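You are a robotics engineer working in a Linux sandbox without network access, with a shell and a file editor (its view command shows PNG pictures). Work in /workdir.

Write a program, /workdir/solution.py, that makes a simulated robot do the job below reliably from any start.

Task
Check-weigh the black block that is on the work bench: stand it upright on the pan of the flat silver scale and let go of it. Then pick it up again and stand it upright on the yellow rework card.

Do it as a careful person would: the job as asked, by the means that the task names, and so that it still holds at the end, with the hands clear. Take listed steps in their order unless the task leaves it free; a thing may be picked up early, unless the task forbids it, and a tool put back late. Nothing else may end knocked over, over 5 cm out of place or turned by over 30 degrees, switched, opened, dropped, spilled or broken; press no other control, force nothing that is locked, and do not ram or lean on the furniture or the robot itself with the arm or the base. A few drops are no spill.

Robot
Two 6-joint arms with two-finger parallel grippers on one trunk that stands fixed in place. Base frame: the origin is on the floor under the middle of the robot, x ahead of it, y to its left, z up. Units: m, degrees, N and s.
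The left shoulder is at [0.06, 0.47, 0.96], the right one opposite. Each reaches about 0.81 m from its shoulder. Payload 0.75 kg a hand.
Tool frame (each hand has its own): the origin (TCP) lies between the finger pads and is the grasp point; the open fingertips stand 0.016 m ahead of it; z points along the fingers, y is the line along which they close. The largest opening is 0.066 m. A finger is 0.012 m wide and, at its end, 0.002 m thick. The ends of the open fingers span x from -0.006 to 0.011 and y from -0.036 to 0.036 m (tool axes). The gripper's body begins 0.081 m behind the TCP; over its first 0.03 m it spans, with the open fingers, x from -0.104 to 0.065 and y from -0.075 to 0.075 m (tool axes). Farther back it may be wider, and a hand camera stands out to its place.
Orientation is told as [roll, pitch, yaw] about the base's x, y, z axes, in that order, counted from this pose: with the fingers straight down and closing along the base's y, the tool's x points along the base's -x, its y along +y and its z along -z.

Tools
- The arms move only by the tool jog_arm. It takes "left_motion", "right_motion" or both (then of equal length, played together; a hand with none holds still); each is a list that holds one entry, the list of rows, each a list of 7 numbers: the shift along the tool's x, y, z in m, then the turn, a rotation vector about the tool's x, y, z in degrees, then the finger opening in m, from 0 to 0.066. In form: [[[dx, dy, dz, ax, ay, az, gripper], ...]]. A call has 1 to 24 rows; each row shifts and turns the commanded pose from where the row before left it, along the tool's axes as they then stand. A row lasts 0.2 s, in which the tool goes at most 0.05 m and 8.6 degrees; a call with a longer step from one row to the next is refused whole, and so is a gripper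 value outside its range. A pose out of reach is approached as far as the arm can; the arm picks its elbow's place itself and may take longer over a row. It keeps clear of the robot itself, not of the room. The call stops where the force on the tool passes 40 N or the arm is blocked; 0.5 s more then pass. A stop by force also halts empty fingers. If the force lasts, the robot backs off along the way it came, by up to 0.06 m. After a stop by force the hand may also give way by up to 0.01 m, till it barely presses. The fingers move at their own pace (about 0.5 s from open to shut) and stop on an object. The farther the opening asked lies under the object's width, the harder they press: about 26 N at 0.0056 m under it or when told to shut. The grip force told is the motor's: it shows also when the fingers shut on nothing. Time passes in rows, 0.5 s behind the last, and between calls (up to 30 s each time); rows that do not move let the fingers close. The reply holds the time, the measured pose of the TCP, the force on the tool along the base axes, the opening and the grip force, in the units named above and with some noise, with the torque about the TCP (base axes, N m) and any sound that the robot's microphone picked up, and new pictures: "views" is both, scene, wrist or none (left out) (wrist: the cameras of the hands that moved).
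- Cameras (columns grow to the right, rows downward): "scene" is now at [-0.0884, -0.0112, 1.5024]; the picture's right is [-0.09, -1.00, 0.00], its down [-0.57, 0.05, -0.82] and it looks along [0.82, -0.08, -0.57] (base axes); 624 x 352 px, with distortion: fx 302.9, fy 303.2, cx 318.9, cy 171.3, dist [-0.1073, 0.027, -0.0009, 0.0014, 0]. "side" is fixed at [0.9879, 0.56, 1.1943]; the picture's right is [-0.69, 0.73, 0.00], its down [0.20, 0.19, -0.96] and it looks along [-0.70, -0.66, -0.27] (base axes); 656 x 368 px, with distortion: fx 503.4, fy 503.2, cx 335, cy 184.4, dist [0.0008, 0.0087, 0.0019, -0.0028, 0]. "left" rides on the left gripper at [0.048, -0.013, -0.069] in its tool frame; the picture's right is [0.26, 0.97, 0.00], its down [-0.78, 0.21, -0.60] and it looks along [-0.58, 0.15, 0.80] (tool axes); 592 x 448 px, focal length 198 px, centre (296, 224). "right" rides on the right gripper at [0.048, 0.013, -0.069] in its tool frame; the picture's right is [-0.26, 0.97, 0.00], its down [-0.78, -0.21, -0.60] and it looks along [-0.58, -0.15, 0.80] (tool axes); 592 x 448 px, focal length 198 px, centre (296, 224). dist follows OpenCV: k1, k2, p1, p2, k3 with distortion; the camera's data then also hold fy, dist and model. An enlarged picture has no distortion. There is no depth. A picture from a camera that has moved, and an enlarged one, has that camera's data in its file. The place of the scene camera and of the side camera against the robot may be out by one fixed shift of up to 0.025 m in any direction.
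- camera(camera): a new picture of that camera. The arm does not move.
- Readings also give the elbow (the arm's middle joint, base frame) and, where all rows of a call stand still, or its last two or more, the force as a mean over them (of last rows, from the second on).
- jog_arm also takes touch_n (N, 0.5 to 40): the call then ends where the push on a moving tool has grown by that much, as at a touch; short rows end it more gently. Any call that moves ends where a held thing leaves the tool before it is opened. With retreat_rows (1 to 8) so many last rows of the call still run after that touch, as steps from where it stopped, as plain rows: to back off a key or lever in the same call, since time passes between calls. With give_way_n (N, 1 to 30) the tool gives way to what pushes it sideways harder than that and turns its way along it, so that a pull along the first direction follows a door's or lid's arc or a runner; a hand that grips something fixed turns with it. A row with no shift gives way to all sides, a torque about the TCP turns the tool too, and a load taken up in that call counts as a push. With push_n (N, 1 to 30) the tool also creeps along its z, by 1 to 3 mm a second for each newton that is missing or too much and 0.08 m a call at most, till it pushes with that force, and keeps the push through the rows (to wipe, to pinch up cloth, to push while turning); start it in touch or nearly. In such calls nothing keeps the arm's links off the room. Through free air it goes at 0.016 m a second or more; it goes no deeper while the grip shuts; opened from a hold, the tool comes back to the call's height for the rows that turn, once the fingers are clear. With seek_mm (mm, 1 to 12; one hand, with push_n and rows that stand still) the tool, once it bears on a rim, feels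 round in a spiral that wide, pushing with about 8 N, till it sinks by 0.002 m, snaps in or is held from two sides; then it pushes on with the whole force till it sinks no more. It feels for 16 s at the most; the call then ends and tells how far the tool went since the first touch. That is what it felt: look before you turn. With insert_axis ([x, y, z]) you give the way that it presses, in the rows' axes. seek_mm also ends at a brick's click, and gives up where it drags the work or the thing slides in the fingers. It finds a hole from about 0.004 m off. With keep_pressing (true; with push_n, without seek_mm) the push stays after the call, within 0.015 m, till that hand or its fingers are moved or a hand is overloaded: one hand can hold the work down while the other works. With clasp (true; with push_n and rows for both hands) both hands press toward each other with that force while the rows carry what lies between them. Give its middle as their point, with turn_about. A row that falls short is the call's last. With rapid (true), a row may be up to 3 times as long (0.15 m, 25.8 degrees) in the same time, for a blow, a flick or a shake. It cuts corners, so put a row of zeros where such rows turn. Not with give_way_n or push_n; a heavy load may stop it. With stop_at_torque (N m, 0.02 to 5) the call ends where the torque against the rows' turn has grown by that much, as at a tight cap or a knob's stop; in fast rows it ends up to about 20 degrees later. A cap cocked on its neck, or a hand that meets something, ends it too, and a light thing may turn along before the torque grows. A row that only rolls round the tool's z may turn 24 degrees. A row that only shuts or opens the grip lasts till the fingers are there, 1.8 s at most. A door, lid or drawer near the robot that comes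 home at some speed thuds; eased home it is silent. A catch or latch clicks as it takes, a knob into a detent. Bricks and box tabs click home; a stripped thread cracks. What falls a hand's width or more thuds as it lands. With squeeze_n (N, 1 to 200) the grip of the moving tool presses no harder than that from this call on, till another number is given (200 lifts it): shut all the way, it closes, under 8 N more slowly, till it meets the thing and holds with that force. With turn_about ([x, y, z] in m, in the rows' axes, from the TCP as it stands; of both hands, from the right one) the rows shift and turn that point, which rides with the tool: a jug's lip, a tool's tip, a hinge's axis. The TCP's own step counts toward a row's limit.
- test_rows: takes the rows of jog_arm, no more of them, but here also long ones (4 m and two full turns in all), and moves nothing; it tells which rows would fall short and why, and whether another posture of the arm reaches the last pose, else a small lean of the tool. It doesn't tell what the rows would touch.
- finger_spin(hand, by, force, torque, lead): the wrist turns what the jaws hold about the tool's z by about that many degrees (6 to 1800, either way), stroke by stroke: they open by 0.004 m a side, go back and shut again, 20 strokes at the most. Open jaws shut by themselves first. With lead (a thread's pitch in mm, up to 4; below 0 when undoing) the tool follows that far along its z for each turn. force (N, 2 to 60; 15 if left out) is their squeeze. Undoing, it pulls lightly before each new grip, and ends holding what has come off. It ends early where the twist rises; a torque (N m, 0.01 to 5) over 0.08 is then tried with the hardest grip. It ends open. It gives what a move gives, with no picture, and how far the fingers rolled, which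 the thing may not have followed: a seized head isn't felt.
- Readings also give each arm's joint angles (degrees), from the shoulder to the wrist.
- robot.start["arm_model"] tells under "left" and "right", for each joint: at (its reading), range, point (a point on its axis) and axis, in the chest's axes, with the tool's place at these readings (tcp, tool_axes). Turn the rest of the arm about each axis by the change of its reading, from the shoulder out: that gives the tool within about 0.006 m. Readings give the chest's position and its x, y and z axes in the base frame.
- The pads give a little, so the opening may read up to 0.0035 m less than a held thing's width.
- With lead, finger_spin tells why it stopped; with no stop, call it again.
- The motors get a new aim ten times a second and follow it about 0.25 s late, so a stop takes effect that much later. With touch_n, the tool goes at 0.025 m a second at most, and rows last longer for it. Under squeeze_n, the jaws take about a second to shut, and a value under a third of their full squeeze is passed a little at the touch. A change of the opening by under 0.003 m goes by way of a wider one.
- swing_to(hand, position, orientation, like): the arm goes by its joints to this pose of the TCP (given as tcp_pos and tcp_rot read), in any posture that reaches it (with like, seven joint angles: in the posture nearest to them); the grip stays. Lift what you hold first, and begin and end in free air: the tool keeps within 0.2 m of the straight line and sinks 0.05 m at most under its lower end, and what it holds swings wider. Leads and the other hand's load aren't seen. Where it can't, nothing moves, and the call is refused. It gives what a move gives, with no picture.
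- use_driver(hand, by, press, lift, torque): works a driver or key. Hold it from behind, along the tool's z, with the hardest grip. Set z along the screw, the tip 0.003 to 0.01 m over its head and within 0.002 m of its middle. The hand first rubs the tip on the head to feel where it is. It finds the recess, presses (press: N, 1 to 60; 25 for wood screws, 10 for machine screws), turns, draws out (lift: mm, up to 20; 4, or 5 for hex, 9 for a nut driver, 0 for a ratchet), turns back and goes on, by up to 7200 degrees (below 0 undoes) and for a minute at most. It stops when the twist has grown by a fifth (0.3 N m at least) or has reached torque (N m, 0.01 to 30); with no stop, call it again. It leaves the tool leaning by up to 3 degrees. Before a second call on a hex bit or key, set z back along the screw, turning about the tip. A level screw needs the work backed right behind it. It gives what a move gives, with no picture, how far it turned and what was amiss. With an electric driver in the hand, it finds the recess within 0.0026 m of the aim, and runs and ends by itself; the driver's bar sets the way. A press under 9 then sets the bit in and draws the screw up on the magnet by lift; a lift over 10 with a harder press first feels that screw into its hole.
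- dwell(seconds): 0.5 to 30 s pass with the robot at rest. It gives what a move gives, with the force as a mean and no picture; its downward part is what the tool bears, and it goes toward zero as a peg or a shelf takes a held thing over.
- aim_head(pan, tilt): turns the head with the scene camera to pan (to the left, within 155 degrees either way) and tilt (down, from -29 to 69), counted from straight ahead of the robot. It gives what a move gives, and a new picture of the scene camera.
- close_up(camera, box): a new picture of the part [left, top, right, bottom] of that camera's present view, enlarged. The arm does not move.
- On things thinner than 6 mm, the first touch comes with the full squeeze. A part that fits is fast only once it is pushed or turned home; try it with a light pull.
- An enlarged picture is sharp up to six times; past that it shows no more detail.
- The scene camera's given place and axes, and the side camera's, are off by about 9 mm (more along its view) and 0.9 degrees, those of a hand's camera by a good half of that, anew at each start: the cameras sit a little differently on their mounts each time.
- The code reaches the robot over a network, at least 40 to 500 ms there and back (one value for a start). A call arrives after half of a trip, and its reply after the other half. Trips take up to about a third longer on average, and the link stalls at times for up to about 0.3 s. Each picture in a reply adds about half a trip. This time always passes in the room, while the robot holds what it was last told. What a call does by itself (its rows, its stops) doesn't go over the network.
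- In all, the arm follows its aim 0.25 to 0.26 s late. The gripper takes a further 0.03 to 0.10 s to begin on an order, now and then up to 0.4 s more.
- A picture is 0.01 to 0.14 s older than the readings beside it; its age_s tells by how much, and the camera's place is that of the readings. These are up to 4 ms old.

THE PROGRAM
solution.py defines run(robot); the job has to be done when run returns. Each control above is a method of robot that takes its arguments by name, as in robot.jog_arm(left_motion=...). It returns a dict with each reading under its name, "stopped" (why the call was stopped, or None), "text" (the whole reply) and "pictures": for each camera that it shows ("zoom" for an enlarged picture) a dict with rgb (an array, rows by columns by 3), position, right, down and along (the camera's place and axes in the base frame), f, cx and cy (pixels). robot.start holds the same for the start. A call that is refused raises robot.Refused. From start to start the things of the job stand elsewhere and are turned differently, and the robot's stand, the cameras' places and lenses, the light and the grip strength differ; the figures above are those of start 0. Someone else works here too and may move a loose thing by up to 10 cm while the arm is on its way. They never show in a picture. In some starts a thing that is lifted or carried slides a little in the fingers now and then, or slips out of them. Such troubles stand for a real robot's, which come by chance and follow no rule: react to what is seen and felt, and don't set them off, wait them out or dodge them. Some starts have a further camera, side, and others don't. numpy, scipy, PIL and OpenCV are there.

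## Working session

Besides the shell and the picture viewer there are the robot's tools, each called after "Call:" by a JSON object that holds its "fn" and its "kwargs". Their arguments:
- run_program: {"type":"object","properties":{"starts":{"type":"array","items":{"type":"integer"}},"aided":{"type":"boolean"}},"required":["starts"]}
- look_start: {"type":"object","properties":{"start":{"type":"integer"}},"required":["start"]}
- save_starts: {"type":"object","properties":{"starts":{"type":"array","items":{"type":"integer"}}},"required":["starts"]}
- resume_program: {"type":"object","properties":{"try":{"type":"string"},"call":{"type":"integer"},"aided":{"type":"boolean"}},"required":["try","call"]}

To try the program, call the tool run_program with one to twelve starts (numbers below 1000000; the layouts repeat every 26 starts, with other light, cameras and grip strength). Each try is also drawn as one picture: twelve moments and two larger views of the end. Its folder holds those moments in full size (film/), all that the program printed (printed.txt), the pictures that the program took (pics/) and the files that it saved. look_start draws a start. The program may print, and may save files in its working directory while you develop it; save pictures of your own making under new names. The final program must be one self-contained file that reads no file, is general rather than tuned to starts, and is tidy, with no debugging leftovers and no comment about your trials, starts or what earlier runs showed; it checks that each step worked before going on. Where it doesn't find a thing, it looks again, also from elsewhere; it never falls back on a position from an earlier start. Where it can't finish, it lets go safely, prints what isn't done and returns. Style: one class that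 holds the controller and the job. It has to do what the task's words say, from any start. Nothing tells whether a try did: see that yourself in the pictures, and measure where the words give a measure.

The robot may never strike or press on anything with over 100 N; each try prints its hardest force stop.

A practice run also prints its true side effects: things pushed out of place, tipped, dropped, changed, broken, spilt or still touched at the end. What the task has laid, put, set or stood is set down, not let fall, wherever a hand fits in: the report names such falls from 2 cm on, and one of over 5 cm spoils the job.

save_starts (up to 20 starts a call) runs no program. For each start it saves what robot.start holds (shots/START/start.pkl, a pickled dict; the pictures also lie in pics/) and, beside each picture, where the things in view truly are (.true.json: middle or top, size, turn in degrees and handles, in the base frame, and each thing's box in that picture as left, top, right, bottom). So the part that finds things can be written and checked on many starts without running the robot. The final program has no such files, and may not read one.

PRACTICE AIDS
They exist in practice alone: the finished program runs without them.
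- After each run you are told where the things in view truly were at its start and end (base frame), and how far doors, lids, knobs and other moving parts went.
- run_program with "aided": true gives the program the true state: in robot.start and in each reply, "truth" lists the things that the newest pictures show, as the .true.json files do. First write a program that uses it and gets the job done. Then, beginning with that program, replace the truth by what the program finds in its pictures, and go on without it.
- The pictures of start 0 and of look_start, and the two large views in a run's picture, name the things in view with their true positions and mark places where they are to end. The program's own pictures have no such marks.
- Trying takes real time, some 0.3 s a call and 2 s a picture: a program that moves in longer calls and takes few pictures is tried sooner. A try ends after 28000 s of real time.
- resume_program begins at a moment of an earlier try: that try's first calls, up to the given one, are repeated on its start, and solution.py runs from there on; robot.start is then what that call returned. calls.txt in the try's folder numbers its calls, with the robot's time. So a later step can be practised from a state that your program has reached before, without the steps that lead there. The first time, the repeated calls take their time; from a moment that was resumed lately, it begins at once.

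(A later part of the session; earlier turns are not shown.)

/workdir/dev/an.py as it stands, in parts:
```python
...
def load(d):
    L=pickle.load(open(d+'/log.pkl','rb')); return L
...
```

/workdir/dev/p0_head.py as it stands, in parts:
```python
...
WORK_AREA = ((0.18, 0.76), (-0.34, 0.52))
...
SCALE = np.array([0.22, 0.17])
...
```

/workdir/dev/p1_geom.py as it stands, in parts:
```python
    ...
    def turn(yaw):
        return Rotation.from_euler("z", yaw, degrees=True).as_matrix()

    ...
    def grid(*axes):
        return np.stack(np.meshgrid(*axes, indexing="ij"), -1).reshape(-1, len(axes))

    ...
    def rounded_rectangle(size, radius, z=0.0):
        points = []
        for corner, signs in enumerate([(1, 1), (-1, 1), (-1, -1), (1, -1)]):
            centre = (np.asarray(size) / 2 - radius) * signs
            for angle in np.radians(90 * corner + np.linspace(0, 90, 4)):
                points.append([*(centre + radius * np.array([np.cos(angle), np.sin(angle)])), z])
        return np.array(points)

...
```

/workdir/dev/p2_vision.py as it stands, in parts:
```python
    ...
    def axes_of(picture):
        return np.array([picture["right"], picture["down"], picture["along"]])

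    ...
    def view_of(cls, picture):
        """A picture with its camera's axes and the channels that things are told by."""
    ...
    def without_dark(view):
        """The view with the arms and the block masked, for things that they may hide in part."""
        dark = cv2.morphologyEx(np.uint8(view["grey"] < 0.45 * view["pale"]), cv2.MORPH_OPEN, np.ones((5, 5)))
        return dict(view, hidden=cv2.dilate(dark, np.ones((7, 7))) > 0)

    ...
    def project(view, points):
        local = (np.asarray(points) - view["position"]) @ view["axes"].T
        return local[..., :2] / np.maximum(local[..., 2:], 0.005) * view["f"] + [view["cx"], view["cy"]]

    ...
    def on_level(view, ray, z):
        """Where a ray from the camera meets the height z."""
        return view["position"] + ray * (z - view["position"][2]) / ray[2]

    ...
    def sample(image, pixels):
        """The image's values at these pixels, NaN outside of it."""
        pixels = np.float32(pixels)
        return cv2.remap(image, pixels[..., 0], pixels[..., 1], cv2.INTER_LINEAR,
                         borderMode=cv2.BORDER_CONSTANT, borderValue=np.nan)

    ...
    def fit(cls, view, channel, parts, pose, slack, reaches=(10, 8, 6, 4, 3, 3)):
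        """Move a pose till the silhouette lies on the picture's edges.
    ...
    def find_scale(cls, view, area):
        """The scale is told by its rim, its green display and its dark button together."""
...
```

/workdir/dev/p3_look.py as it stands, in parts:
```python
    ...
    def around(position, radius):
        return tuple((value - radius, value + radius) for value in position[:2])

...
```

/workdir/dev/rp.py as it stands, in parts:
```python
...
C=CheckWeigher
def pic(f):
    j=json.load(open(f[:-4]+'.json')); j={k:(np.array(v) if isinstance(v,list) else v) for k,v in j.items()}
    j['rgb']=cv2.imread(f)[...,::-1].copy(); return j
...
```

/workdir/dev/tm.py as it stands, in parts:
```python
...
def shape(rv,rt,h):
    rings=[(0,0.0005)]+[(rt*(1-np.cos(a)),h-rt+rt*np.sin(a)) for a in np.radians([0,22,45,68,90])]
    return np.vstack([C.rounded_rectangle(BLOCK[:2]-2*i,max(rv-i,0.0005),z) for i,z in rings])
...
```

```bash
cd /workdir && cat dev/p6*.py dev/p7*.py dev/p8*.py dev/build.py dev/rp.py
```

```text
    # ------------------------------------------------------------ the job

    def pick(self, hand, lean, heading):
        """Close in along the fingers, looking at each step, grip the block across its thickness and lift it."""
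        if hand not in self.mounts:
            self.calibrate(hand)
        foot = self.seen["block"][0]
        block = (foot + self.shift_of(hand), self.turn(heading))
        in_block = self.hand_rotation(0, lean)

        def grip(stand_off):
            rotation = block[1] @ in_block
            return block[0] + GRIP_HEIGHT * block[1][:, 2] - stand_off * rotation[:, 2], rotation

        self.travel(hand, grip(STAND_OFFS[0]))
        block = self.block_by_hand(hand, block, 0.064, 4.0)
        for stand_off in STAND_OFFS[1:]:
            for _ in range(5):
                self.nudge(hand, grip(stand_off))
                block = self.block_by_hand(hand, block, 0.012, 3.0 if stand_off > 0.05 else 0.7)
                miss = np.abs((grip(stand_off)[0] - self.tool(hand)[0]) @ block[1])
                if miss[1] < (0.004 if stand_off else 0.003) and miss.max() < (0.012 if stand_off else 0.006):
                    break
            if miss[1] > 0.008 or miss.max() > 0.02:
                raise RuntimeError(f"the {hand} hand can't be lined up with the block")
        if not self.failed_grips:
            self.check_block_unmoved(hand, block)
        self.shifts[hand] = block[0] - foot
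        self.let_go = False
        self.attempt(self.set_fingers, hand, 0.0, tries=2)
        if not self.holds_block(hand):
            raise RuntimeError(f"the {hand} hand has missed the block")
        position, rotation = self.tool(hand)
        self.held = ((block[0] - position) @ rotation * [1, 0, 1], in_block.T)
        self.note("gripped", hand=hand, held=self.held)  # DEV
        self.lift(hand)

    def lift(self, hand):
        """Raise the commanded pose till the hand follows; load and friction hold it back at first."""
        start = self.tool(hand)[0][2]
        for _ in range(7):
            self.move(hand, (self.aims[hand][0] + 0.009 * UP, self.aims[hand][1]), pace=0.006)
            self.note("lift", rise=self.tool(hand)[0][2] - start, lag=self.aims[hand][0] - self.tool(hand)[0], stretch=self.stretch(hand, *self.aims[hand]))  # DEV
            if self.tool(hand)[0][2] > start + 0.008:
                return
        raise RuntimeError(f"the {hand} arm can't lift the block")

    def holding_pose(self, foot, rotation, hand):
        """The tool's pose that puts the held block's foot at a place that the head sees."""
        rotation = rotation @ self.held[1].T
        return foot + self.shifts[hand] - rotation @ self.held[0], rotation

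    def has_slid(self):
        """Whether the block sits so far from where it was gripped that it needs a new grip."""
        along, _, height = -self.held[0] @ self.held[1]
        return height > BLOCK[2] - 0.03 or abs(along) > 0.02

    def bring(self, hand, pose, tolerance=0.02):
        """Move the held block to a pose, looking after each try whether it has slid."""
        for _ in range(5):
            self.nudge(hand, self.holding_pose(*pose, hand))
            self.check_grip(hand)
            foot = self.held_block(hand)[0]
            miss = foot - pose[0]
            self.note("bring", miss=miss, tolerance=tolerance, k=_)  # DEV
            there = np.hypot(*miss[:2]) < tolerance and -0.007 < miss[2] < 0.012
            if there or (self.has_slid() and self.footing(foot)):
                return
        if miss[2] < -0.014:
            raise RuntimeError(f"the {hand} arm can't keep the block up")

    def carry(self, hand, name, heading, spot):
        """Take the gripped block to its goal, or to a bare spot, and stand it there."""
        def advance(pose, tolerance):
            self.bring(hand, pose, tolerance)
            if self.has_slid():
                raise RuntimeError(f"the block has slid in the {hand} hand")

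        foot = self.goal(name)[0][0] if spot is None else spot
        self.check_in_place("scale")
        self.way = self.route(hand, foot, heading)
        for pose in self.way:
            advance(pose, 0.02)
        rotation = self.way[-1][1]
        for _ in range(3 if spot is None else 0):
            advance((foot + 0.015 * UP, rotation), 0.005)
            self.sight_held_block(hand, self.check_in_place("card" if name == "card" else "scale"))
            if np.hypot(*(self.held_block(hand)[0] - foot)[:2]) < 0.007:
                break
        self.set_down(hand, (foot, rotation))

    def set_down(self, hand, block):
        """Go down in short steps till the block stands, so that the arm stalls or feels it, and let go."""
        position = self.holding_pose(*block, hand)[0]

        def shift(by):
            self.move(hand, (self.aims[hand][0] + by, self.aims[hand][1]), pace=0.005)

        stalled, least = 0, np.inf
        for _ in range(30):
            before = self.tool(hand)[0]
            correction = np.clip(position - before, -0.004, 0.004) * [0.6, 0.6, 0] * (before[2] > position[2] + 0.004)
            self.attempt(shift, correction - 0.005 * UP)
            height, push = self.tool(hand)[0][2], self.readings[f"{hand}_ft_force"][2]
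            stalled = stalled + 1 if before[2] - height < 0.0015 and height > self.aims[hand][0][2] + 0.004 else 0
            least = min(least, max(push, 4.0))
            self.note("lower", dz=height - position[2], lag=height - self.aims[hand][0][2], stalled=stalled, f=self.readings[f"{hand}_ft_force"])  # DEV
            if (stalled >= (2 if height < position[2] + 0.008 else 4) or push > min(least + 12, 26)
                    or height < position[2] - 0.025):
                break
        self.attempt(shift, 0.006 * UP)
        self.let_go = self.holds_block(hand)
        self.attempt(self.set_fingers, hand, OPEN, tries=3)
        self.seen["block"] = block
        self.note("released")  # DEV

    def put_by(self, hand):
        """Stand the held block down on the nearest safe footing along its way, ahead or behind."""
        if self.way and self.holds_block(hand):
            self.attempt(self.check_grip, hand)
            here = int(np.argmin([np.linalg.norm(foot - self.held_block(hand)[0]) for foot, _ in self.way]))
            for pose in min(self.way[here::-1], self.way[here:], key=self.legs_to_footing):
                if self.holds_block(hand) and not self.footing(self.held_block(hand)[0]):
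                    self.attempt(self.bring, hand, pose, 0.012)
        if self.holds_block(hand):
            foot, rotation = self.held_block(hand)
            self.set_down(hand, (np.array([*foot[:2], self.footing(foot) or foot[2]]), rotation))

    def legs_to_footing(self, way):
        return next((leg for leg, (foot, _) in enumerate(way) if leg and self.footing(foot)), np.inf)

    def clear(self, hand):
        """Whatever has happened: leave the block standing if it is still held, and take the hand away."""
        self.put_by(hand)
        self.held, self.way = None, []
        self.attempt(self.withdraw, hand, tries=2)
        self.attempt(self.park, hand, tries=3)

    def stands_on(self, name):
        block, (pose, room) = self.seen["block"], self.goal(name)
        return self.is_standing(block) and bool(self.lies_within(block[0], pose, room))

    def work(self):
        """Look, carry the block one stage on, and look again, till it has stood on the pan and stands on the card."""
        for hand in SHOULDERS:
            self.attempt(self.park, hand, tries=3)
        self.face()
        self.settle_exposure()
        for _ in range(MOST_CARRIES):
            self.locate("scale")
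            self.locate("block")
            self.weighed |= self.let_go and self.stands_on("pan")
            if self.weighed:
                self.locate("card")
                if self.let_go and self.stands_on("card"):
                    return
            else:
                self.attempt(self.locate, "card")  # The block may hide it till it is moved.
            name = "card" if self.weighed else "pan"
            if not self.is_standing(self.seen["block"]):
                raise RuntimeError("the block has fallen over")
            hand, lean, grip_heading, heading, spot = self.plan(name)
            if self.attempt(self.pick, hand, lean, grip_heading):
                self.failed_grips = []
                self.attempt(self.carry, hand, name, heading, spot)
            else:
                self.failed_grips.append((hand, lean))
            self.clear(hand)
        raise RuntimeError("too many tries have failed")

    def run(self):
        try:
            self.work()
        except RuntimeError as trouble:
            missing = "put on the rework card" if self.weighed else "weighed, nor put on the rework card"
            print(f"Not done: the block hasn't been {missing}, because {trouble}.")
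        else:
            print("Done: the block was stood on the scale and now stands on the rework card.")
    # DEV
    log = []  # DEV
    dbg = None  # DEV
    # DEV
    def record(self, name, arguments, reply):  # DEV
        self.log.append((name, arguments, reply))  # DEV
    # DEV
    def note(self, kind, **data):  # DEV
        if "view" in data: data["view"] = {k: v for k, v in data["view"].items() if k in ("position", "axes", "f", "cx", "cy")}  # DEV
        self.log.append(("note:" + kind, data, {"aims": dict(self.aims), "time": self.readings["time"]}))  # DEV


def run(robot):
    CheckWeigher.log = [("start", {}, robot.start)]  # DEV
    import pickle  # DEV
    try: return CheckWeigher(robot).run()  # DEV
    finally: pickle.dump(CheckWeigher.log, open("log.pkl", "wb"))  # DEV
    CheckWeigher(robot).run()
import sys,glob,re
s=''.join(open(f).read() for f in sorted(glob.glob('/workdir/dev/p[0-9]_*.py')))
if 'final' in sys.argv:
    s=''.join(l for l in s.splitlines(True) if not l.rstrip().endswith('# DEV'))
    s=re.sub(r'\n{4,}','\n\n\n',s)
if 'fake' in sys.argv: s+=open('/workdir/dev/fake.txt').read()
compile(s,'solution.py','exec')
open('/workdir/solution.py','w').write(s)
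print(len(s.splitlines()),'lines')
import sys,json,cv2,numpy as np
sys.path.insert(0,'/workdir')
from solution import *
C=CheckWeigher
def pic(f):
    j=json.load(open(f[:-4]+'.json')); j={k:(np.array(v) if isinstance(v,list) else v) for k,v in j.items()}
    j['rgb']=cv2.imread(f)[...,::-1].copy(); return j
if __name__=='__main__':
    for n in (84,100):
        v=C.view_of(pic(f'runs/015_start2245/pics/{n:03d}_zoom.png'))
        p=C.find_block(v,C.around([0.548,0.355],0.16))
        print(n,p[0].round(3),C.yaw_of(p[1][:,0]),p[1][2,2],C.dbg)
```

```bash
cd /workdir && cat dev/ih1.py dev/ih3.py dev/ih4.py dev/rp6.py dev/fp2.py dev/fp5.py dev/ti.py; ls runs | awk -F_ '{print $1}' | uniq -c; ls shots | wc -l
```

```text
# gather the in-hand pictures of the unaided runs, with the camera's mount and the grip that was taken
import sys,glob,pickle,os; sys.path.insert(0,'/workdir/dev')
from rp import *
from multiprocessing import Pool
cv2.setNumThreads(1)
def one(d):
    s=d.split('start')[1]
    if not os.path.exists(f'shots/{s}/start.pkl'): return []
    st=pickle.load(open(f'shots/{s}/start.pkl','rb'))
    class R:
        start=st; Refused=KeyError
        @classmethod
        def camera(k,camera):
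            P=pic(k.f); mp,ma=M[camera]; rot=C.axes_of(P).T@ma; pos=P['position']-rot@mp
            return {'pictures':{camera:P},camera+'_tcp_pos':pos,camera+'_tcp_rot':Rotation.from_matrix(rot@FINGERS_DOWN).as_euler('xyz',degrees=True),camera+'_grip_width':.066,'time':0}
    c=C(R); M={}
    for h in SHOULDERS:
        p,r=c.tool(h); P=st['pictures'][h]; M[h]=((np.array(P['position'])-p)@r, C.axes_of(P)@r)
    c.move=lambda *a,**k:None
    names=[l.split()[3] for l in open(d+'/calls.txt') if l[:1].isdigit()]
    fs=[f for f in sorted(glob.glob(d+'/pics/*.png')) if ('left' in f or 'right' in f) and '/000_' not in f]
    cams=[i for i,n in enumerate(names) if n=='camera']; assert len(cams)==len(fs),d
    out=[]; cur=None; last=None
    for j,(i,f) in enumerate(zip(cams,fs)):
        h='left' if 'left' in f else 'right'; between=names[(cams[j-1] if j else 0)+1:i]
        R.f=f
        if h not in c.mounts:
            c.attempt(c.calibrate,h); cur=None; continue
        if 'swing_to' in between: cur=None
        elif cur is None and between.count('jog_arm')>=3 and 'close_up' in between:
            R.f=fs[j-1]; c.call('camera',camera=h); p,r=c.tool(h)
            lean=5*round(np.degrees(np.arccos(-r[2,2]))/5)
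            try: b=c.block_by_hand(h,(p-[0,0,.045],C.turn(c.heading_of(r))),.012,2.)
            except RuntimeError: b=(p-[0,0,.045],None); print('nofit',f)
            cur=dict(run=d,hand=h,mount=c.mounts[h],held=((b[0]-p)@r*[1,0,1],C.hand_rotation(0,lean).T),files=[],z=[],z0=p[2]); out.append(cur); R.f=f
        if cur is not None:
            c.call('camera',camera=h); cur['files'].append(f); cur['z'].append(c.tool(h)[0][2])
    return out
if __name__=='__main__':
    with Pool(2) as p: res=sum(p.map(one,sorted(glob.glob('runs/01[579]_*')+glob.glob('runs/02[145]_*'))),[])
    pickle.dump(res,open('dev/ih.pkl','wb')); print(len(res),sum(len(r['files']) for r in res))
    print(np.percentile([(-r['held'][0]@r['held'][1])[2] for r in res],[0,5,50,95,100]))
import sys,glob,pickle,os; sys.path.insert(0,'/workdir/dev')
from ih2 import *
def light(v,pose):
    px=C.project(v,pose[0]+C.block_shape()@pose[1].T)
    m=cv2.fillConvexPoly(np.zeros(v['grey'].shape,np.uint8),cv2.convexHull(np.int32(px)),1)
    l=np.nan_to_num(np.clip(5*C.channel_image(v,'dark')/v['pale']-2.8,0,1))
    return float((l*m).sum())
def one(g):
    g['light']=[]
    for f,fits in zip(g['files'],g['fits']):
        v=hv(g,f); g['light'].append([light(v,p) for p,_,_ in fits])
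    return g
if __name__=='__main__':
    with Pool(2) as p: res=p.map(one,pickle.load(open('dev/ih2.pkl','rb')),chunksize=2)
    pickle.dump(res,open('dev/ih3.pkl','wb'))
import sys,pickle,numpy as np
res=pickle.load(open('dev/ih3.pkl','rb'))
def H(p): return (-p[0]@p[1])[2]*1000
def choose(fits,light,w):
    s=np.array([x[2] for x in fits])-w*np.array(light); s[0]+=.04*abs(s[0]); return int(np.argmax(s))
L=[]
for g in res:
    h0=H(g['held']); rows={w:[round(H(f[choose(f,l,w)][0])-h0) for f,l in zip(g['fits'],g['light'])] for w in (0,.02,.05,.1)}
    L+=[l[choose(f,l,.05)] for f,l in zip(g['fits'],g['light'])]
    a=np.array(list(rows.values()))
    if np.abs(a).max()>5:
        print(g['run'][5:],g['hand'],g['files'][0].split('/')[-1][:3])
        if (np.ptp(a,axis=0)>3).any():
            for w in rows: print('    ',w,rows[w])
        else: print('     all',rows[.05])
print(np.percentile(L,[50,90,99,100]))
import sys,glob,pickle; sys.path.insert(0,'/workdir/dev')
from rp import *
d='runs/025_start5137'; hand='left'
st=pickle.load(open('shots/5137/start.pkl','rb'))
class R:
    start=st; Refused=KeyError; n=None
    @classmethod
    def camera(k,camera):
        P=pic(f'{d}/pics/{k.n:03d}_left.png'); rot=C.axes_of(P).T@ma; pos=P['position']-rot@mp
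        return {'pictures':{hand:P},'left_tcp_pos':pos,'left_tcp_rot':Rotation.from_matrix(rot@FINGERS_DOWN).as_euler('xyz',degrees=True),'left_grip_width':k.w,'time':0}
c=C(R); p,r=c.tool(hand); P=st['pictures'][hand]
mp,ma=(np.array(P['position'])-p)@r, C.axes_of(P)@r
R.n,R.w=19,.066; c.calibrate(hand); print(c.mounts[hand][0])
ims=[]
for pick,ns,yaw in ((29,(40,43,44),-94),(78,(89,91,94,95),-86)):
    R.n,R.w=pick,.066; c.call('camera',camera=hand); p,r=c.tool(hand)
    b=c.block_by_hand(hand,(p-[0,0,.045],C.turn(yaw)),.012,3.)
    c.held=((b[0]-p)@r*[1,0,1],C.hand_rotation(0,25).T); c.openings[hand]=0
    print('held',(-c.held[0]@c.held[1]).round(4))
    for n in ns:
        R.n,R.w=n,.034; before=c.held; v=c.hand_view(hand); got=C.block_in_fingers(v,before); c.check_grip(hand)
        print(n,(-got[0]@got[1]).round(4),(-c.held[0]@c.held[1]).round(4),c.has_slid(),'pale',v['pale'])
        im=v['rgb'][...,::-1].copy(); im[v['hidden']]//=2; im[v['hidden'],0]+=80
        for pose,col in((before,(0,255,0)),(got,(0,0,255))):
            for q in C.project(v,C.outline(v,[C.block_shape()],pose)[0]): cv2.circle(im,tuple(map(int,q)),1,col,-1)
        ims.append(im[:,130:460])
while len(ims)%4: ims.append(0*ims[0])
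cv2.imwrite('/tmp/s4.png',np.vstack([np.hstack(ims[i:i+4]) for i in range(0,len(ims),4)]))
# candidates for the card, true and false, kept for judging
import sys,glob,numpy as np,json,pickle
sys.path.insert(0,'/workdir'); sys.path.insert(0,'/workdir/dev')
from rp import *
from multiprocessing import Pool
cv2.setNumThreads(1)
def job(a):
    f,lay,false=a
    t={x['name']:x for x in json.load(open(f'/workdir/shots/{lay}/pics/000_scene.true.json'))['things']}
    card=np.array(t['rework card']['centre']); sc=t['parts scale']
    scale=(np.array([*sc['centre'][:2],.868]),C.turn(sc['yaw']+90))
    P=pic(f); out=[]
    px=C.project(dict(P,axes=C.axes_of(P)),card)
    central=170<px[0]<450 and 90<px[1]<270
    if not(false or central): return []
    v=C.view_of(P)
    cs=[card[:2]] if central else []
    if false:
        for c in C.grid(np.linspace(.29,.76,5),np.linspace(-.23,.41,6)):
            px=C.project(v,np.array([*c,.85]))
            if np.abs(c-card[:2]).max()>.2 and 40<px[0]<580 and 30<px[1]<320 and (c[0]<.45 or c[0]>.6): cs.append(c)
    for c in cs:
        p=C.find_card(v,C.around(c,.14),scale)
        out.append(dict(f=f,c=c,pose=p,dbg=C.dbg,card=card,aimed=c is cs[0] and central,foc=v['f']))
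    return out
jobs=[]
for d in sorted(glob.glob('runs/01[579]_start*'))+['runs/020_start4056']:
    lay=int(d.split('start')[1])%26
    z=sorted(glob.glob(d+'/pics/*zoom.png'))
    fs=set(z if '019_start4056' in d else z[:1]+z[1:6:2]+z[-2:])
    jobs+=[(f,lay,f in fs) for f in z]
with Pool(2) as p: res=sum(p.map(job,jobs,chunksize=8),[])
pickle.dump(res,open('dev/fp2.pkl','wb'))
print(len(jobs),len(res))
import sys,glob,numpy as np,json,pickle
sys.path.insert(0,'/workdir'); sys.path.insert(0,'/workdir/dev')
from rp import *
from multiprocessing import Pool
cv2.setNumThreads(1)
res=[r for r in pickle.load(open('dev/fp2.pkl','rb')) if r['pose'] is not None]
def job(r):
    lay=int(r['f'].split('start')[1].split('/')[0])%26
    sc={x['name']:x for x in json.load(open(f'/workdir/shots/{lay}/pics/000_scene.true.json'))['things']}['parts scale']
    scale=(np.array([*sc['centre'][:2],.868]),C.turn(sc['yaw']+90))
    p=C.find_card(C.view_of(pic(r['f'])),C.around(r['c'],.14),scale)
    return np.linalg.norm(r['pose'][0][:2]-r['card'][:2])<.05, p is not None and C.in_area(p[0],WORK_AREA), C.dbg, r['f']
with Pool(2) as p: out=p.map(job,res)
for t in (True,False):
    o=[x for x in out if x[0]==t]; print(t,len(o),'accepted',sum(x[1] for x in o))
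    for x in o:
        if x[1]!=t: print(x)
    print(np.percentile([x[2] for x in o],[0,50,100],axis=0).round(3))
# replay hand-camera fits with the current code
import sys,time,numpy as np,cv2
sys.path.insert(0,'/workdir'); sys.path.insert(0,'/workdir/dev')
from an import *
from solution import *
from multiprocessing import Pool
C=CheckWeigher
class Fake:
    def __init__(s,start): s.start=start
    def camera(s,camera): return s.reply
def one(d):
    L=load(d); f=Fake(L[0][2]); c=C(f); T={}; k=0; out=[d]; row=[]; ap=[]
    for i,(n,a,r) in enumerate(L):
        if not n.startswith('note'):
            c.readings.update(r); k+=n!='start'
            for x in tr(r): T[x['name']]=x
        if n=='camera': f.reply=r; cam=a['camera']
        if n=='note:calibrate': c.calibrate(cam); ap.append('cal %.2f'%C.log[-1][1]['share'])
        if n=='note:by_hand':
            dist=np.linalg.norm(a['expected'][0]+[0,0,.045]-a['tool'][0]); first=not any(m[0]=='note:by_hand' for m in L[i-4:i])
            try: c.block_by_hand(cam,a['expected'],0.064 if first else 0.012,4 if first else 3 if dist>0.06 else .7)
            except RuntimeError: pass
            e=C.log[-1][1]; j=np.linalg.norm(e['pose'][0]-a['pose'][0])
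            if e['share']<0.7 or j>0.003: ap.append(f"{k}: {a['share']:.2f}->{e['share']:.2f} d{dist*1000:.0f} j{np.linalg.norm(e['pose'][0]-a['expected'][0])*1000:.0f}")
        if n=='note:gripped':
            c.held=a['held']; z0=c.tool(a['hand'])[0][2]-T['black block']['centre'][2]; h0=(-c.held[0]@c.held[1])[2]; row.append('\n  |')
        if n=='note:in_hand':
            c.openings[cam]=0; c.check_grip(cam); h=(-c.held[0]@c.held[1])[2]
            t=(c.tool(cam)[0][2]-T['black block']['centre'][2]-z0)*1000; m=(h-h0)*1000
            if abs(m-t)>8:
                e=C.log[-1][1]; v=e['view']; im=np.uint8(255*(f.reply['pictures'][cam]['rgb'][...,::-1]/255.)**0.6).copy()
                for q in C.project(v,C.outline(v,[C.block_shape()],e['pose'],8)[0]): cv2.circle(im,tuple(int(x) for x in q),1,(0,255,0),-1)
                cv2.putText(im,str(e['dbg']),(5,20),0,0.5,(0,0,255),1); cv2.imwrite(f'dev/o_{d[5:]}_{k}.png',im)
            row.append(f"{m:.0f}/{t:.0f}"+(f"!{k}" if abs(m-t)>8 else ''))
    return ' '.join(out+['\n ']+[x+';' for x in ap]+row)
if __name__=='__main__':
    with Pool(4) as p:
        for o in p.imap(one,sys.argv[1:]): print(o)
      1 003
     12 004
      2 005
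      1 006
      8 007
      4 008
      6 009
     12 010
      6 011
      1 012
      1 013
      6 014
     12 015
      2 016
     12 017
      5 018
     12 019
      1 020
      1 021
      4 022
      1 023
      1 024
     12 025
79
```

```bash
cd /workdir && cat dev/sheet.py; python3 dev/sheet.py /tmp/s.png 2 runs/025_start5191/pics/000_scene.png runs/025_start5191/pics/011_zoom.png runs/025_start5191/pics/012_zoom.png runs/022_start4056/pics/011_zoom.png; ls runs/025_start5191/pics | head -30; ls runs | grep -E '^02[0-4]'; python3 - <<'E'
import json
for t in json.load(open('/workdir/shots/5191/pics/000_scene.true.json'))['things']: print(t)
E
```

```text
import sys,cv2,numpy as np,glob
# usage: sheet.py out cols files...
out,cols=sys.argv[1],int(sys.argv[2]); ims=[]
for f in sys.argv[3:]:
    im=cv2.imread(f); c=np.zeros((448,624,3),np.uint8); s=min(1,624/im.shape[1],448/im.shape[0])
    if s<1: im=cv2.resize(im,None,fx=s,fy=s,interpolation=cv2.INTER_AREA)
    c[:im.shape[0],:im.shape[1]]=im[:448,:624]; cv2.putText(c,'/'.join(f.split('/')[-3::2]),(5,440),0,0.6,(0,255,0),2); ims.append(c)
while len(ims)%cols: ims.append(np.zeros_like(ims[0]))
cv2.imwrite(out,np.vstack([np.hstack(ims[i:i+cols]) for i in range(0,len(ims),cols)]))
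000_left.json
000_left.png
000_right.json
000_right.png
000_scene.json
000_scene.png
000_side.json
000_side.png
006_scene.json
006_scene.png
007_zoom.json
007_zoom.png
008_zoom.json
008_zoom.png
009_zoom.json
009_zoom.png
010_zoom.json
010_zoom.png
011_zoom.json
011_zoom.png
012_zoom.json
012_zoom.png
014_zoom.json
014_zoom.png
015_zoom.json
015_zoom.png
016_zoom.json
016_zoom.png
017_zoom.json
017_zoom.png
020_start4056
021_start4056
022_start4029
022_start4056
022_start4137
022_start4191
023_start4056
024_start4056
{'name': 'black block', 'centre': [0.349, 0.059, 0.898], 'size': [0.072, 0.036, 0.096], 'yaw': 162.0, 'tilt': 0, 'foot_top_z': [0.85, 0.946], 'box': [362, 204, 393, 254]}
{'name': 'parts scale pan', 'top': [0.498, 0.358, 0.868], 'size': [0.146, 0.14], 'yaw': -90.0}
{'name': 'rework card', 'centre': [0.624, 0.102, 0.85], 'size': [0.127, 0.076, 0.0], 'yaw': -18.0, 'tilt': 0, 'foot_top_z': [0.85, 0.85], 'box': [361, 149, 405, 177]}
{'name': 'parts scale', 'centre': [0.48, 0.358, 0.859], 'size': [0.17, 0.22, 0.018], 'yaw': -90.0, 'tilt': 0, 'foot_top_z': [0.85, 0.868], 'box': [243, 143, 324, 205]}
{'name': 'parts scale tare button', 'centre': [0.394, 0.303, 0.869], 'handles': [[0.394, 0.303, 0.871]], 'moves': 'slides', 'axis': [0.0, 0.0, -1.0], 'now': -0.0, 'shut_open': [0.0, 0.002], 'box': [287, 193, 293, 198]}
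{'name': 'plug gauge', 'centre': [0.576, 0.713, 0.856], 'size': [0.094, 0.012, 0.012], 'yaw': -78.0, 'tilt': 0, 'foot_top_z': [0.85, 0.862], 'box': [191, 126, 217, 131]}
{'name': 'pivot bush', 'centre': [0.628, -0.208, 0.863], 'size': [0.027, 0.027, 0.02], 'yaw': -50.0, 'tilt': 0, 'foot_top_z': [0.853, 0.873]}[ WARN:0@0.033] global loadsave.cpp:275 findDecoder imread_('runs/022_start4056/pics/011_zoom.png'): can't open/read file: check file path/integrity
Traceback (most recent call last):
  File "/workdir/dev/sheet.py", line 5, in <module>
    im=cv2.imread(f); c=np.zeros((448,624,3),np.uint8); s=min(1,624/im.shape[1],448/im.shape[0])
                                                                    ^^^^^^^^
AttributeError: 'NoneType' object has no attribute 'shape'
```

View /tmp/s.png

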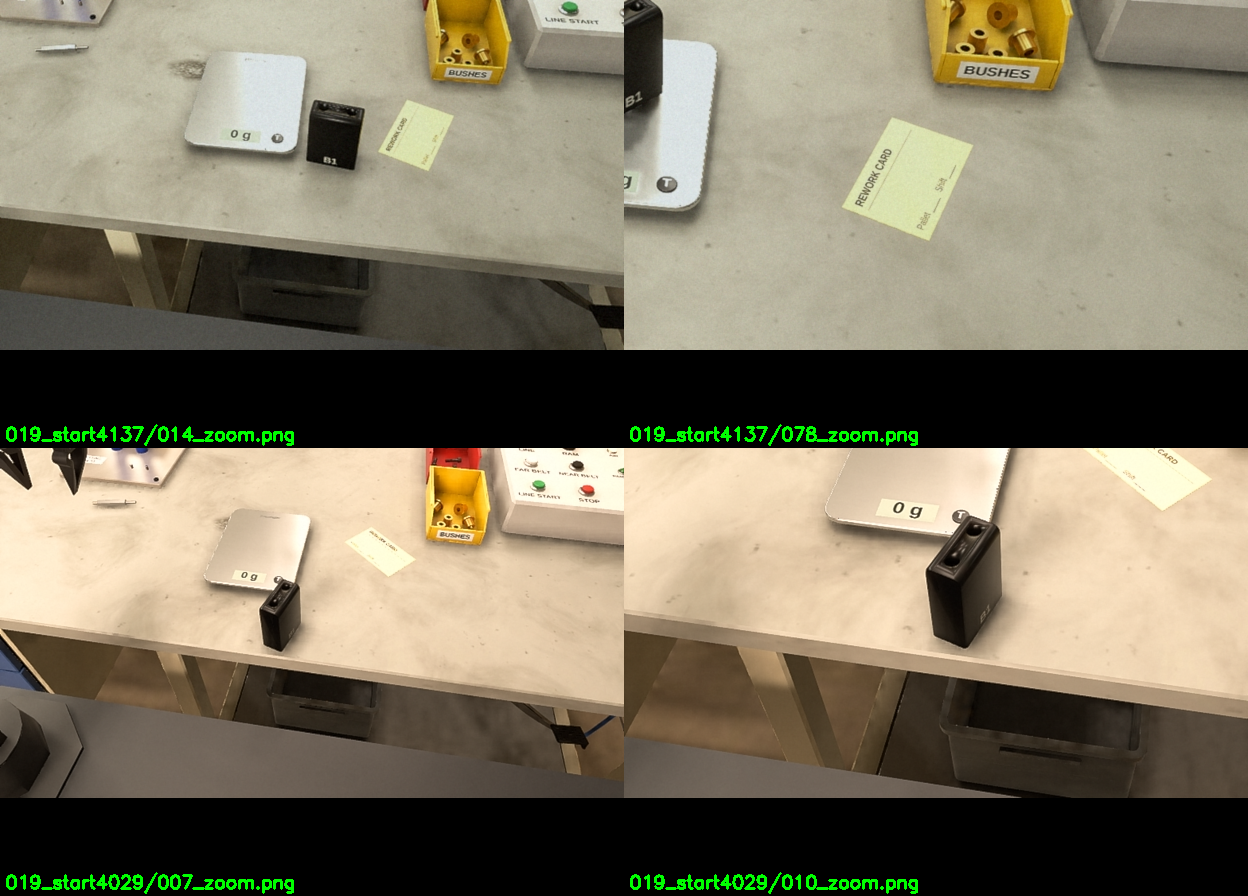

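```bash
cd /workdir && ls runs/022_start4056/pics | head -40 | tr '\n' ' '; python3 dev/sheet.py /tmp/s.png 2 runs/025_start5191/pics/000_scene.png runs/025_start5191/pics/011_zoom.png runs/025_start5191/pics/012_zoom.png runs/019_start4056/pics/007_zoom.png
```

```text
000_left.json 000_left.png 000_right.json 000_right.png 000_scene.json 000_scene.png 000_side.json 000_side.png 006_scene.json 006_scene.png 007_zoom.json 007_zoom.png 008_zoom.json 008_zoom.png 009_zoom.json 009_zoom.png 010_zoom.json 010_zoom.png 012_zoom.json 012_zoom.png 013_zoom.json 013_zoom.png 014_zoom.json 014_zoom.png 015_zoom.json 015_zoom.png 016_zoom.json 016_zoom.png 018_zoom.json 018_zoom.png 019_zoom.json 019_zoom.png 020_zoom.json 020_zoom.png 021_zoom.json 021_zoom.png 022_zoom.json 022_zoom.png 023_zoom.json 023_zoom.png 
```

View /tmp/s.png

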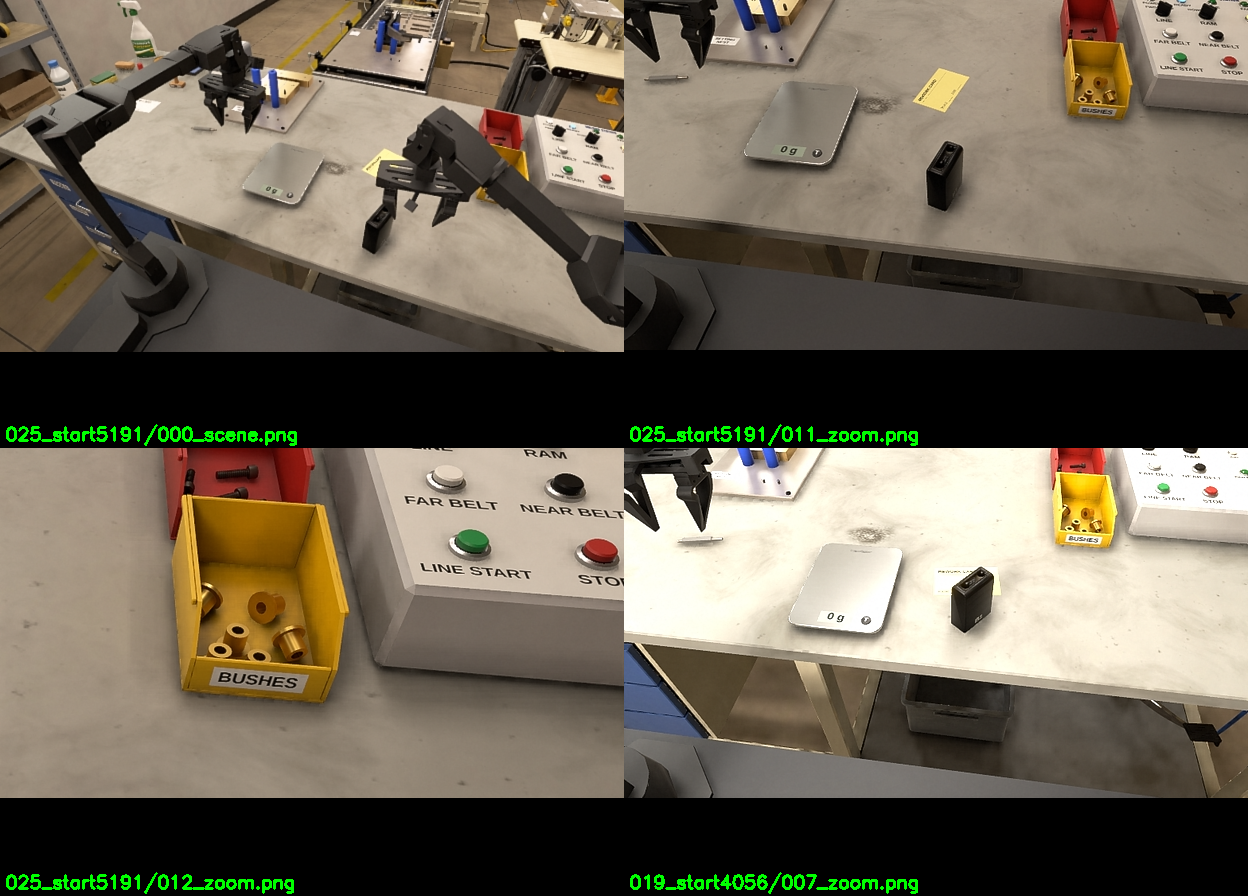

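```bash
cd /workdir && cat > dev/sc1.py <<'E'
# candidates for the scale, true and false, kept for judging
import sys,glob,numpy as np,json,pickle
sys.path.insert(0,'/workdir'); sys.path.insert(0,'/workdir/dev')
from rp import *
from multiprocessing import Pool
cv2.setNumThreads(1)
def truth(f):
    lay=int(f.split('start')[1].split('/')[0])%26
    t={x['name']:x for x in json.load(open(f'/workdir/shots/{lay}/pics/000_scene.true.json'))['things']}
    sc=t['parts scale']; return np.array([*sc['centre'][:2],.868]),sc['yaw']+90
def cover(P):
    A=C.axes_of(P); h,w=P['rgb'].shape[:2]
    return [C.on_level(P,np.array([u-P['cx'],v-P['cy'],P['f']])@A,.85) for u,v in ((w/2,h/2),)][0]
def areas(f):
    P=pic(f); P['axes']=C.axes_of(P); sc,yaw=truth(f); out=[]
    px=C.project(P,sc); h,w=P['rgb'].shape[:2]
    if 0.2*w<px[0]<0.8*w and 0.2*h<px[1]<0.8*h: out.append(('true',C.around(sc,.16)))
    if P['f']<620:
        out.append(('wide',WORK_AREA))
    return out
def falses(f):
    P=pic(f); P['axes']=C.axes_of(P); sc,yaw=truth(f); out=[]; h,w=P['rgb'].shape[:2]
    for c in C.grid(np.linspace(.29,.76,4),np.linspace(-.25,.45,5)):
        px=C.project(P,np.array([*c,.85]))
        if np.abs(c-sc[:2]).max()>.2 and 40<px[0]<w-40 and 30<px[1]<h-30: out.append(('false',C.around(c,.14)))
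    return out
def job(a):
    f,false=a; out=[]; todo=areas(f)+(falses(f) if false else [])
    if not todo: return []
    v=C.view_of(pic(f)); sc,yaw=truth(f)
    lev=C.levelled; keep={}
    for kind,area in todo:
        p=C.find_scale(v,area)
        out.append(dict(f=f,kind=kind,area=area,pose=p,dbg=C.dbg,scale=sc,yaw=yaw,foc=v['f']))
    return out
def jobs():
    J=[]
    for d in sorted(glob.glob('runs/01[579]_start*')+glob.glob('runs/02[0-9]_start*')):
        z=sorted(glob.glob(d+'/pics/*zoom.png'))
        wide=[f for f in z if json.load(open(f[:-4]+'.json'))['f']<620]
        if '5137' in d: z=[f for f in z if int(f.split('/')[-1][:3])<40]; wide=[f for f in wide if f in z]
        if len(z)>24: z=z[:12]+z[12::max(1,(len(z)-12)//12)]
        fs=set(wide[:1]+z[5:9:2]+z[-1:])
        J+=[(f,f in fs) for f in sorted(set(z)|fs)]
    return J
if __name__=='__main__':
    J=jobs(); print(len(J),sum(j[1] for j in J),flush=True)
    with Pool(2) as p: res=sum(p.map(job,J,chunksize=8),[])
    pickle.dump(res,open(sys.argv[1],'wb')); print(len(res))
E
python3 - <<'E'
import json,glob,numpy as np,collections
for d in ('runs/025_start5191','runs/025_start5002','runs/019_start4056'):
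    print(d,[round(json.load(open(f))['f']) for f in sorted(glob.glob(d+'/pics/*zoom.json'))][:40])
E
OMP_NUM_THREADS=1 timeout 570 python3 - <<'E'
import sys,time; sys.path.insert(0,'/workdir/dev')
from sc1 import *
J=jobs(); print(len(J),sum(j[1] for j in J))
t=time.time(); r=job(('runs/025_start5191/pics/011_zoom.png',True)); print(len(r),time.time()-t)
for x in r: print(x['kind'],None if x['pose'] is None else x['pose'][0].round(3),np.round(x['dbg'],3))
E
```

```text
runs/025_start5191 [1683, 1683, 1683, 1683, 453, 1167, 453, 826, 453, 1211, 558, 820, 1155, 1155, 1155, 820, 841, 1211, 1211, 808, 1155, 1245, 1245, 808, 834, 1211, 1211, 558, 814, 1245, 1245, 1300, 1292, 1188, 1211, 1211]
runs/025_start5002 [1688, 1688, 1688, 1688, 453, 1046, 453, 770, 453, 875, 776, 1056, 1056, 1056, 1056, 1088, 1089, 875, 875, 558, 1100, 1056, 1056, 1056, 1060, 1049, 875, 875, 558, 1070, 1056, 1056, 1056, 805, 805, 875, 875, 811, 1056, 875]
runs/019_start4056 [453, 963, 453, 900, 453, 704, 1286, 746, 766, 572, 601, 615, 353, 503, 591, 688, 448, 475, 559, 424, 1362, 735, 1360, 685, 641, 593, 957, 553, 515]
1417 221
16 18.626169681549072
true [0.482 0.369 0.868] [ 0.527  0.885 -0.017]
wide [ 0.662 -0.215  0.868] [0.579 0.646 0.01 ]
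false None [0.312 0.    0.   ]
false [ 0.327 -0.068  0.868] [0.338 0.347 0.001]
false [0.325 0.166 0.868] [0.349 0.458 0.007]
false None [0.196 0.227 0.001]
false None [ 0.168  0.124 -0.   ]
false None [ 0.231  0.128 -0.003]
false [ 0.662 -0.214  0.868] [0.572 0.662 0.01 ]
false [ 0.662 -0.214  0.868] [0.434 0.662 0.01 ]
false None [ 0.235  0.312 -0.005]
false [ 0.719 -0.216  0.868] [0.593 0.636 0.007]
false [ 0.719 -0.216  0.868] [0.345 0.691 0.005]
false None [ 0.174  0.076 -0.   ]
false None [ 0.15   0.274 -0.004]
false [0.75  0.535 0.868] [0.481 0.712 0.005]
```

```bash
cd /workdir && cat > dev/sc0.py <<'E'
# colour and roughness of the true scale's face, against other places
import sys; sys.path.insert(0,'/workdir/dev')
from sc1 import *
def chroma(v):
    rgb=cv2.GaussianBlur(v['rgb'].astype(np.float32),(0,0),0.8); grey=rgb.mean(2)
    n=rgb/np.median(rgb[grey>=np.percentile(grey,60)],axis=0)
    return np.float32(np.ptp(n,axis=2)/(n.mean(2)+0.1))
def one(d):
    z=sorted(glob.glob(d+'/pics/*zoom.png')); out=[]
    for f in z[:8]:
        P=pic(f); P['axes']=C.axes_of(P); sc,yaw=truth(f); px=C.project(P,sc); h,w=P['rgb'].shape[:2]
        if not(0.2*w<px[0]<0.8*w and 0.2*h<px[1]<0.8*h): continue
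        v=C.without_dark(C.view_of(P))
        pose,share=C.fit(v,'edge',[C.rounded_rectangle(SCALE,.018)],(sc,C.turn(yaw)),[.03,.03,.02,.5,.5,5],reaches=(20,14,10,6,5,4,3,3))
        pts=pose[0]+C.grid(np.linspace(-.06,.095,30),np.linspace(-.07,.07,30),[0.])@pose[1].T
        c=C.sample(np.where(v['hidden'],np.float32(np.nan),chroma(v)),C.project(v,pts)[None])[0]
        g=C.sample(np.where(v['hidden'],np.float32(np.nan),v['grey']/v['pale']),C.project(v,pts)[None])[0]
        out.append((f[5:],round(v['f']),round(share,2),round(np.isfinite(c).mean(),2),np.nanpercentile(c,[50,95]).round(3),np.nanpercentile(g,[5,50,95]).round(2)))
    return out
if __name__=='__main__':
    with Pool(2) as p:
        for o in p.map(one,sorted(glob.glob('runs/01[579]_start*')+glob.glob('runs/02[45]_start*'))):
            if o: print(*max(o,key=lambda x:x[4][1]))
E
OMP_NUM_THREADS=1 python3 dev/sc0.py
```

```text
015_start2002/pics/007_zoom.png 480 0.88 1.0 [0.02  0.041] [0.76 0.87 1.05]
015_start2029/pics/008_zoom.png 1180 0.94 1.0 [0.066 0.261] [0.81 1.13 1.47]
015_start2056/pics/007_zoom.png 480 0.72 1.0 [0.028 0.042] [0.92 0.96 1.03]
015_start2083/pics/007_zoom.png 480 1.0 1.0 [0.105 0.108] [1.07 1.33 1.33]
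015_start2110/pics/034_zoom.png 1210 0.41 0.72 [0.057 0.119] [0.49 1.15 1.54]
015_start2137/pics/014_zoom.png 589 0.67 1.0 [0.035 0.082] [0.84 0.96 1.24]
015_start2164/pics/014_zoom.png 591 0.97 1.0 [0.053 0.133] [1.05 1.17 1.35]
015_start2191/pics/034_zoom.png 1270 0.57 0.36 [0.036 0.066] [0.49 0.98 1.36]
015_start2218/pics/008_zoom.png 1101 0.58 1.0 [0.315 0.366] [1.04 1.37 1.48]
015_start2245/pics/009_zoom.png 480 0.85 1.0 [0.03  0.091] [0.74 0.87 0.99]
015_start2272/pics/007_zoom.png 480 0.89 1.0 [0.067 0.169] [0.91 1.15 1.48]
015_start2299/pics/014_zoom.png 590 1.0 1.0 [0.135 0.141] [1.18 1.37 1.37]
017_start3002/pics/009_zoom.png 454 0.95 1.0 [0.024 0.063] [0.78 0.9  1.13]
017_start3029/pics/008_zoom.png 1098 0.96 1.0 [0.097 0.191] [0.92 1.41 1.62]
017_start3056/pics/031_zoom.png 1057 0.8 0.84 [0.027 0.056] [0.48 0.92 1.31]
017_start3083/pics/007_zoom.png 453 0.92 1.0 [0.039 0.064] [0.96 1.1  1.33]
017_start3110/pics/008_zoom.png 1045 1.0 1.0 [0.269 0.272] [1.56 1.74 1.75]
017_start3137/pics/036_zoom.png 1004 0.73 0.37 [0.022 0.081] [0.84 0.9  0.96]
017_start3164/pics/031_zoom.png 1001 0.71 0.37 [0.029 0.059] [0.79 0.95 1.  ]
017_start3191/pics/007_zoom.png 454 0.9 1.0 [0.041 0.166] [0.89 1.08 1.63]
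017_start3218/pics/033_zoom.png 1049 0.84 0.31 [0.128 0.136] [0.97 1.23 1.24]
017_start3245/pics/008_zoom.png 1075 0.29 1.0 [0.092 0.134] [0.71 1.48 1.62]
017_start3272/pics/014_zoom.png 556 0.91 1.0 [0.041 0.064] [0.78 0.95 1.23]
017_start3299/pics/014_zoom.png 556 0.91 1.0 [0.026 0.056] [0.84 0.93 1.14]
019_start4002/pics/008_zoom.png 1132 1.0 1.0 [0.139 0.143] [1.17 1.37 1.38]
019_start4029/pics/007_zoom.png 454 0.8 1.0 [0.02  0.141] [0.81 0.92 1.1 ]
019_start4056/pics/007_zoom.png 453 0.49 1.0 [0.018 0.09 ] [0.82 0.91 1.03]
019_start4083/pics/008_zoom.png 1057 0.93 1.0 [0.048 0.093] [0.95 1.18 1.42]
019_start4110/pics/032_zoom.png 1061 0.11 0.8 [0.023 0.043] [0.82 0.88 0.95]
019_start4137/pics/010_zoom.png 909 0.93 1.0 [0.167 0.196] [0.98 1.31 1.34]
019_start4164/pics/008_zoom.png 1065 0.29 1.0 [0.117 0.143] [0.85 1.59 1.62]
019_start4191/pics/014_zoom.png 559 0.77 1.0 [0.04  0.089] [0.85 0.98 1.3 ]
019_start4218/pics/014_zoom.png 556 0.76 1.0 [0.034 0.059] [0.82 0.94 1.24]
019_start4245/pics/007_zoom.png 453 0.84 0.9 [0.025 0.074] [0.8  0.9  1.34]
019_start4272/pics/008_zoom.png 966 1.0 1.0 [0.097 0.145] [1.27 1.4  1.52]
019_start4299/pics/007_zoom.png 454 0.89 1.0 [0.018 0.064] [0.73 0.81 0.88]
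024_start4056/pics/011_zoom.png 453 0.48 1.0 [0.021 0.049] [0.79 0.89 1.04]
025_start5002/pics/011_zoom.png 453 0.87 1.0 [0.044 0.08 ] [0.86 1.03 1.34]
025_start5029/pics/014_zoom.png 452 0.98 1.0 [0.079 0.114] [1.07 1.58 1.67]
025_start5056/pics/014_zoom.png 454 0.71 1.0 [0.041 0.055] [0.92 1.09 1.46]
025_start5083/pics/007_zoom.png 1669 0.55 1.0 [0.212 0.348] [0.64 0.94 1.23]
025_start5110/pics/011_zoom.png 453 0.78 1.0 [0.035 0.047] [0.85 1.09 1.28]
025_start5137/pics/014_zoom.png 454 0.69 1.0 [0.045 0.108] [0.87 1.06 1.46]
025_start5164/pics/012_zoom.png 1049 0.18 1.0 [0.199 0.201] [1.25 1.47 1.47]
025_start5191/pics/011_zoom.png 453 0.89 1.0 [0.033 0.078] [0.75 0.84 0.9 ]
025_start5218/pics/012_zoom.png 992 0.77 1.0 [0.03  0.048] [0.87 0.94 1.04]
025_start5245/pics/011_zoom.png 453 0.89 1.0 [0.046 0.175] [0.88 1.08 1.65]
025_start5272/pics/012_zoom.png 1014 0.41 1.0 [0.156 0.189] [0.93 1.72 1.76]
025_start5299/pics/012_zoom.png 1025 1.0 1.0 [0.118 0.134] [1.12 1.47 1.52]
```

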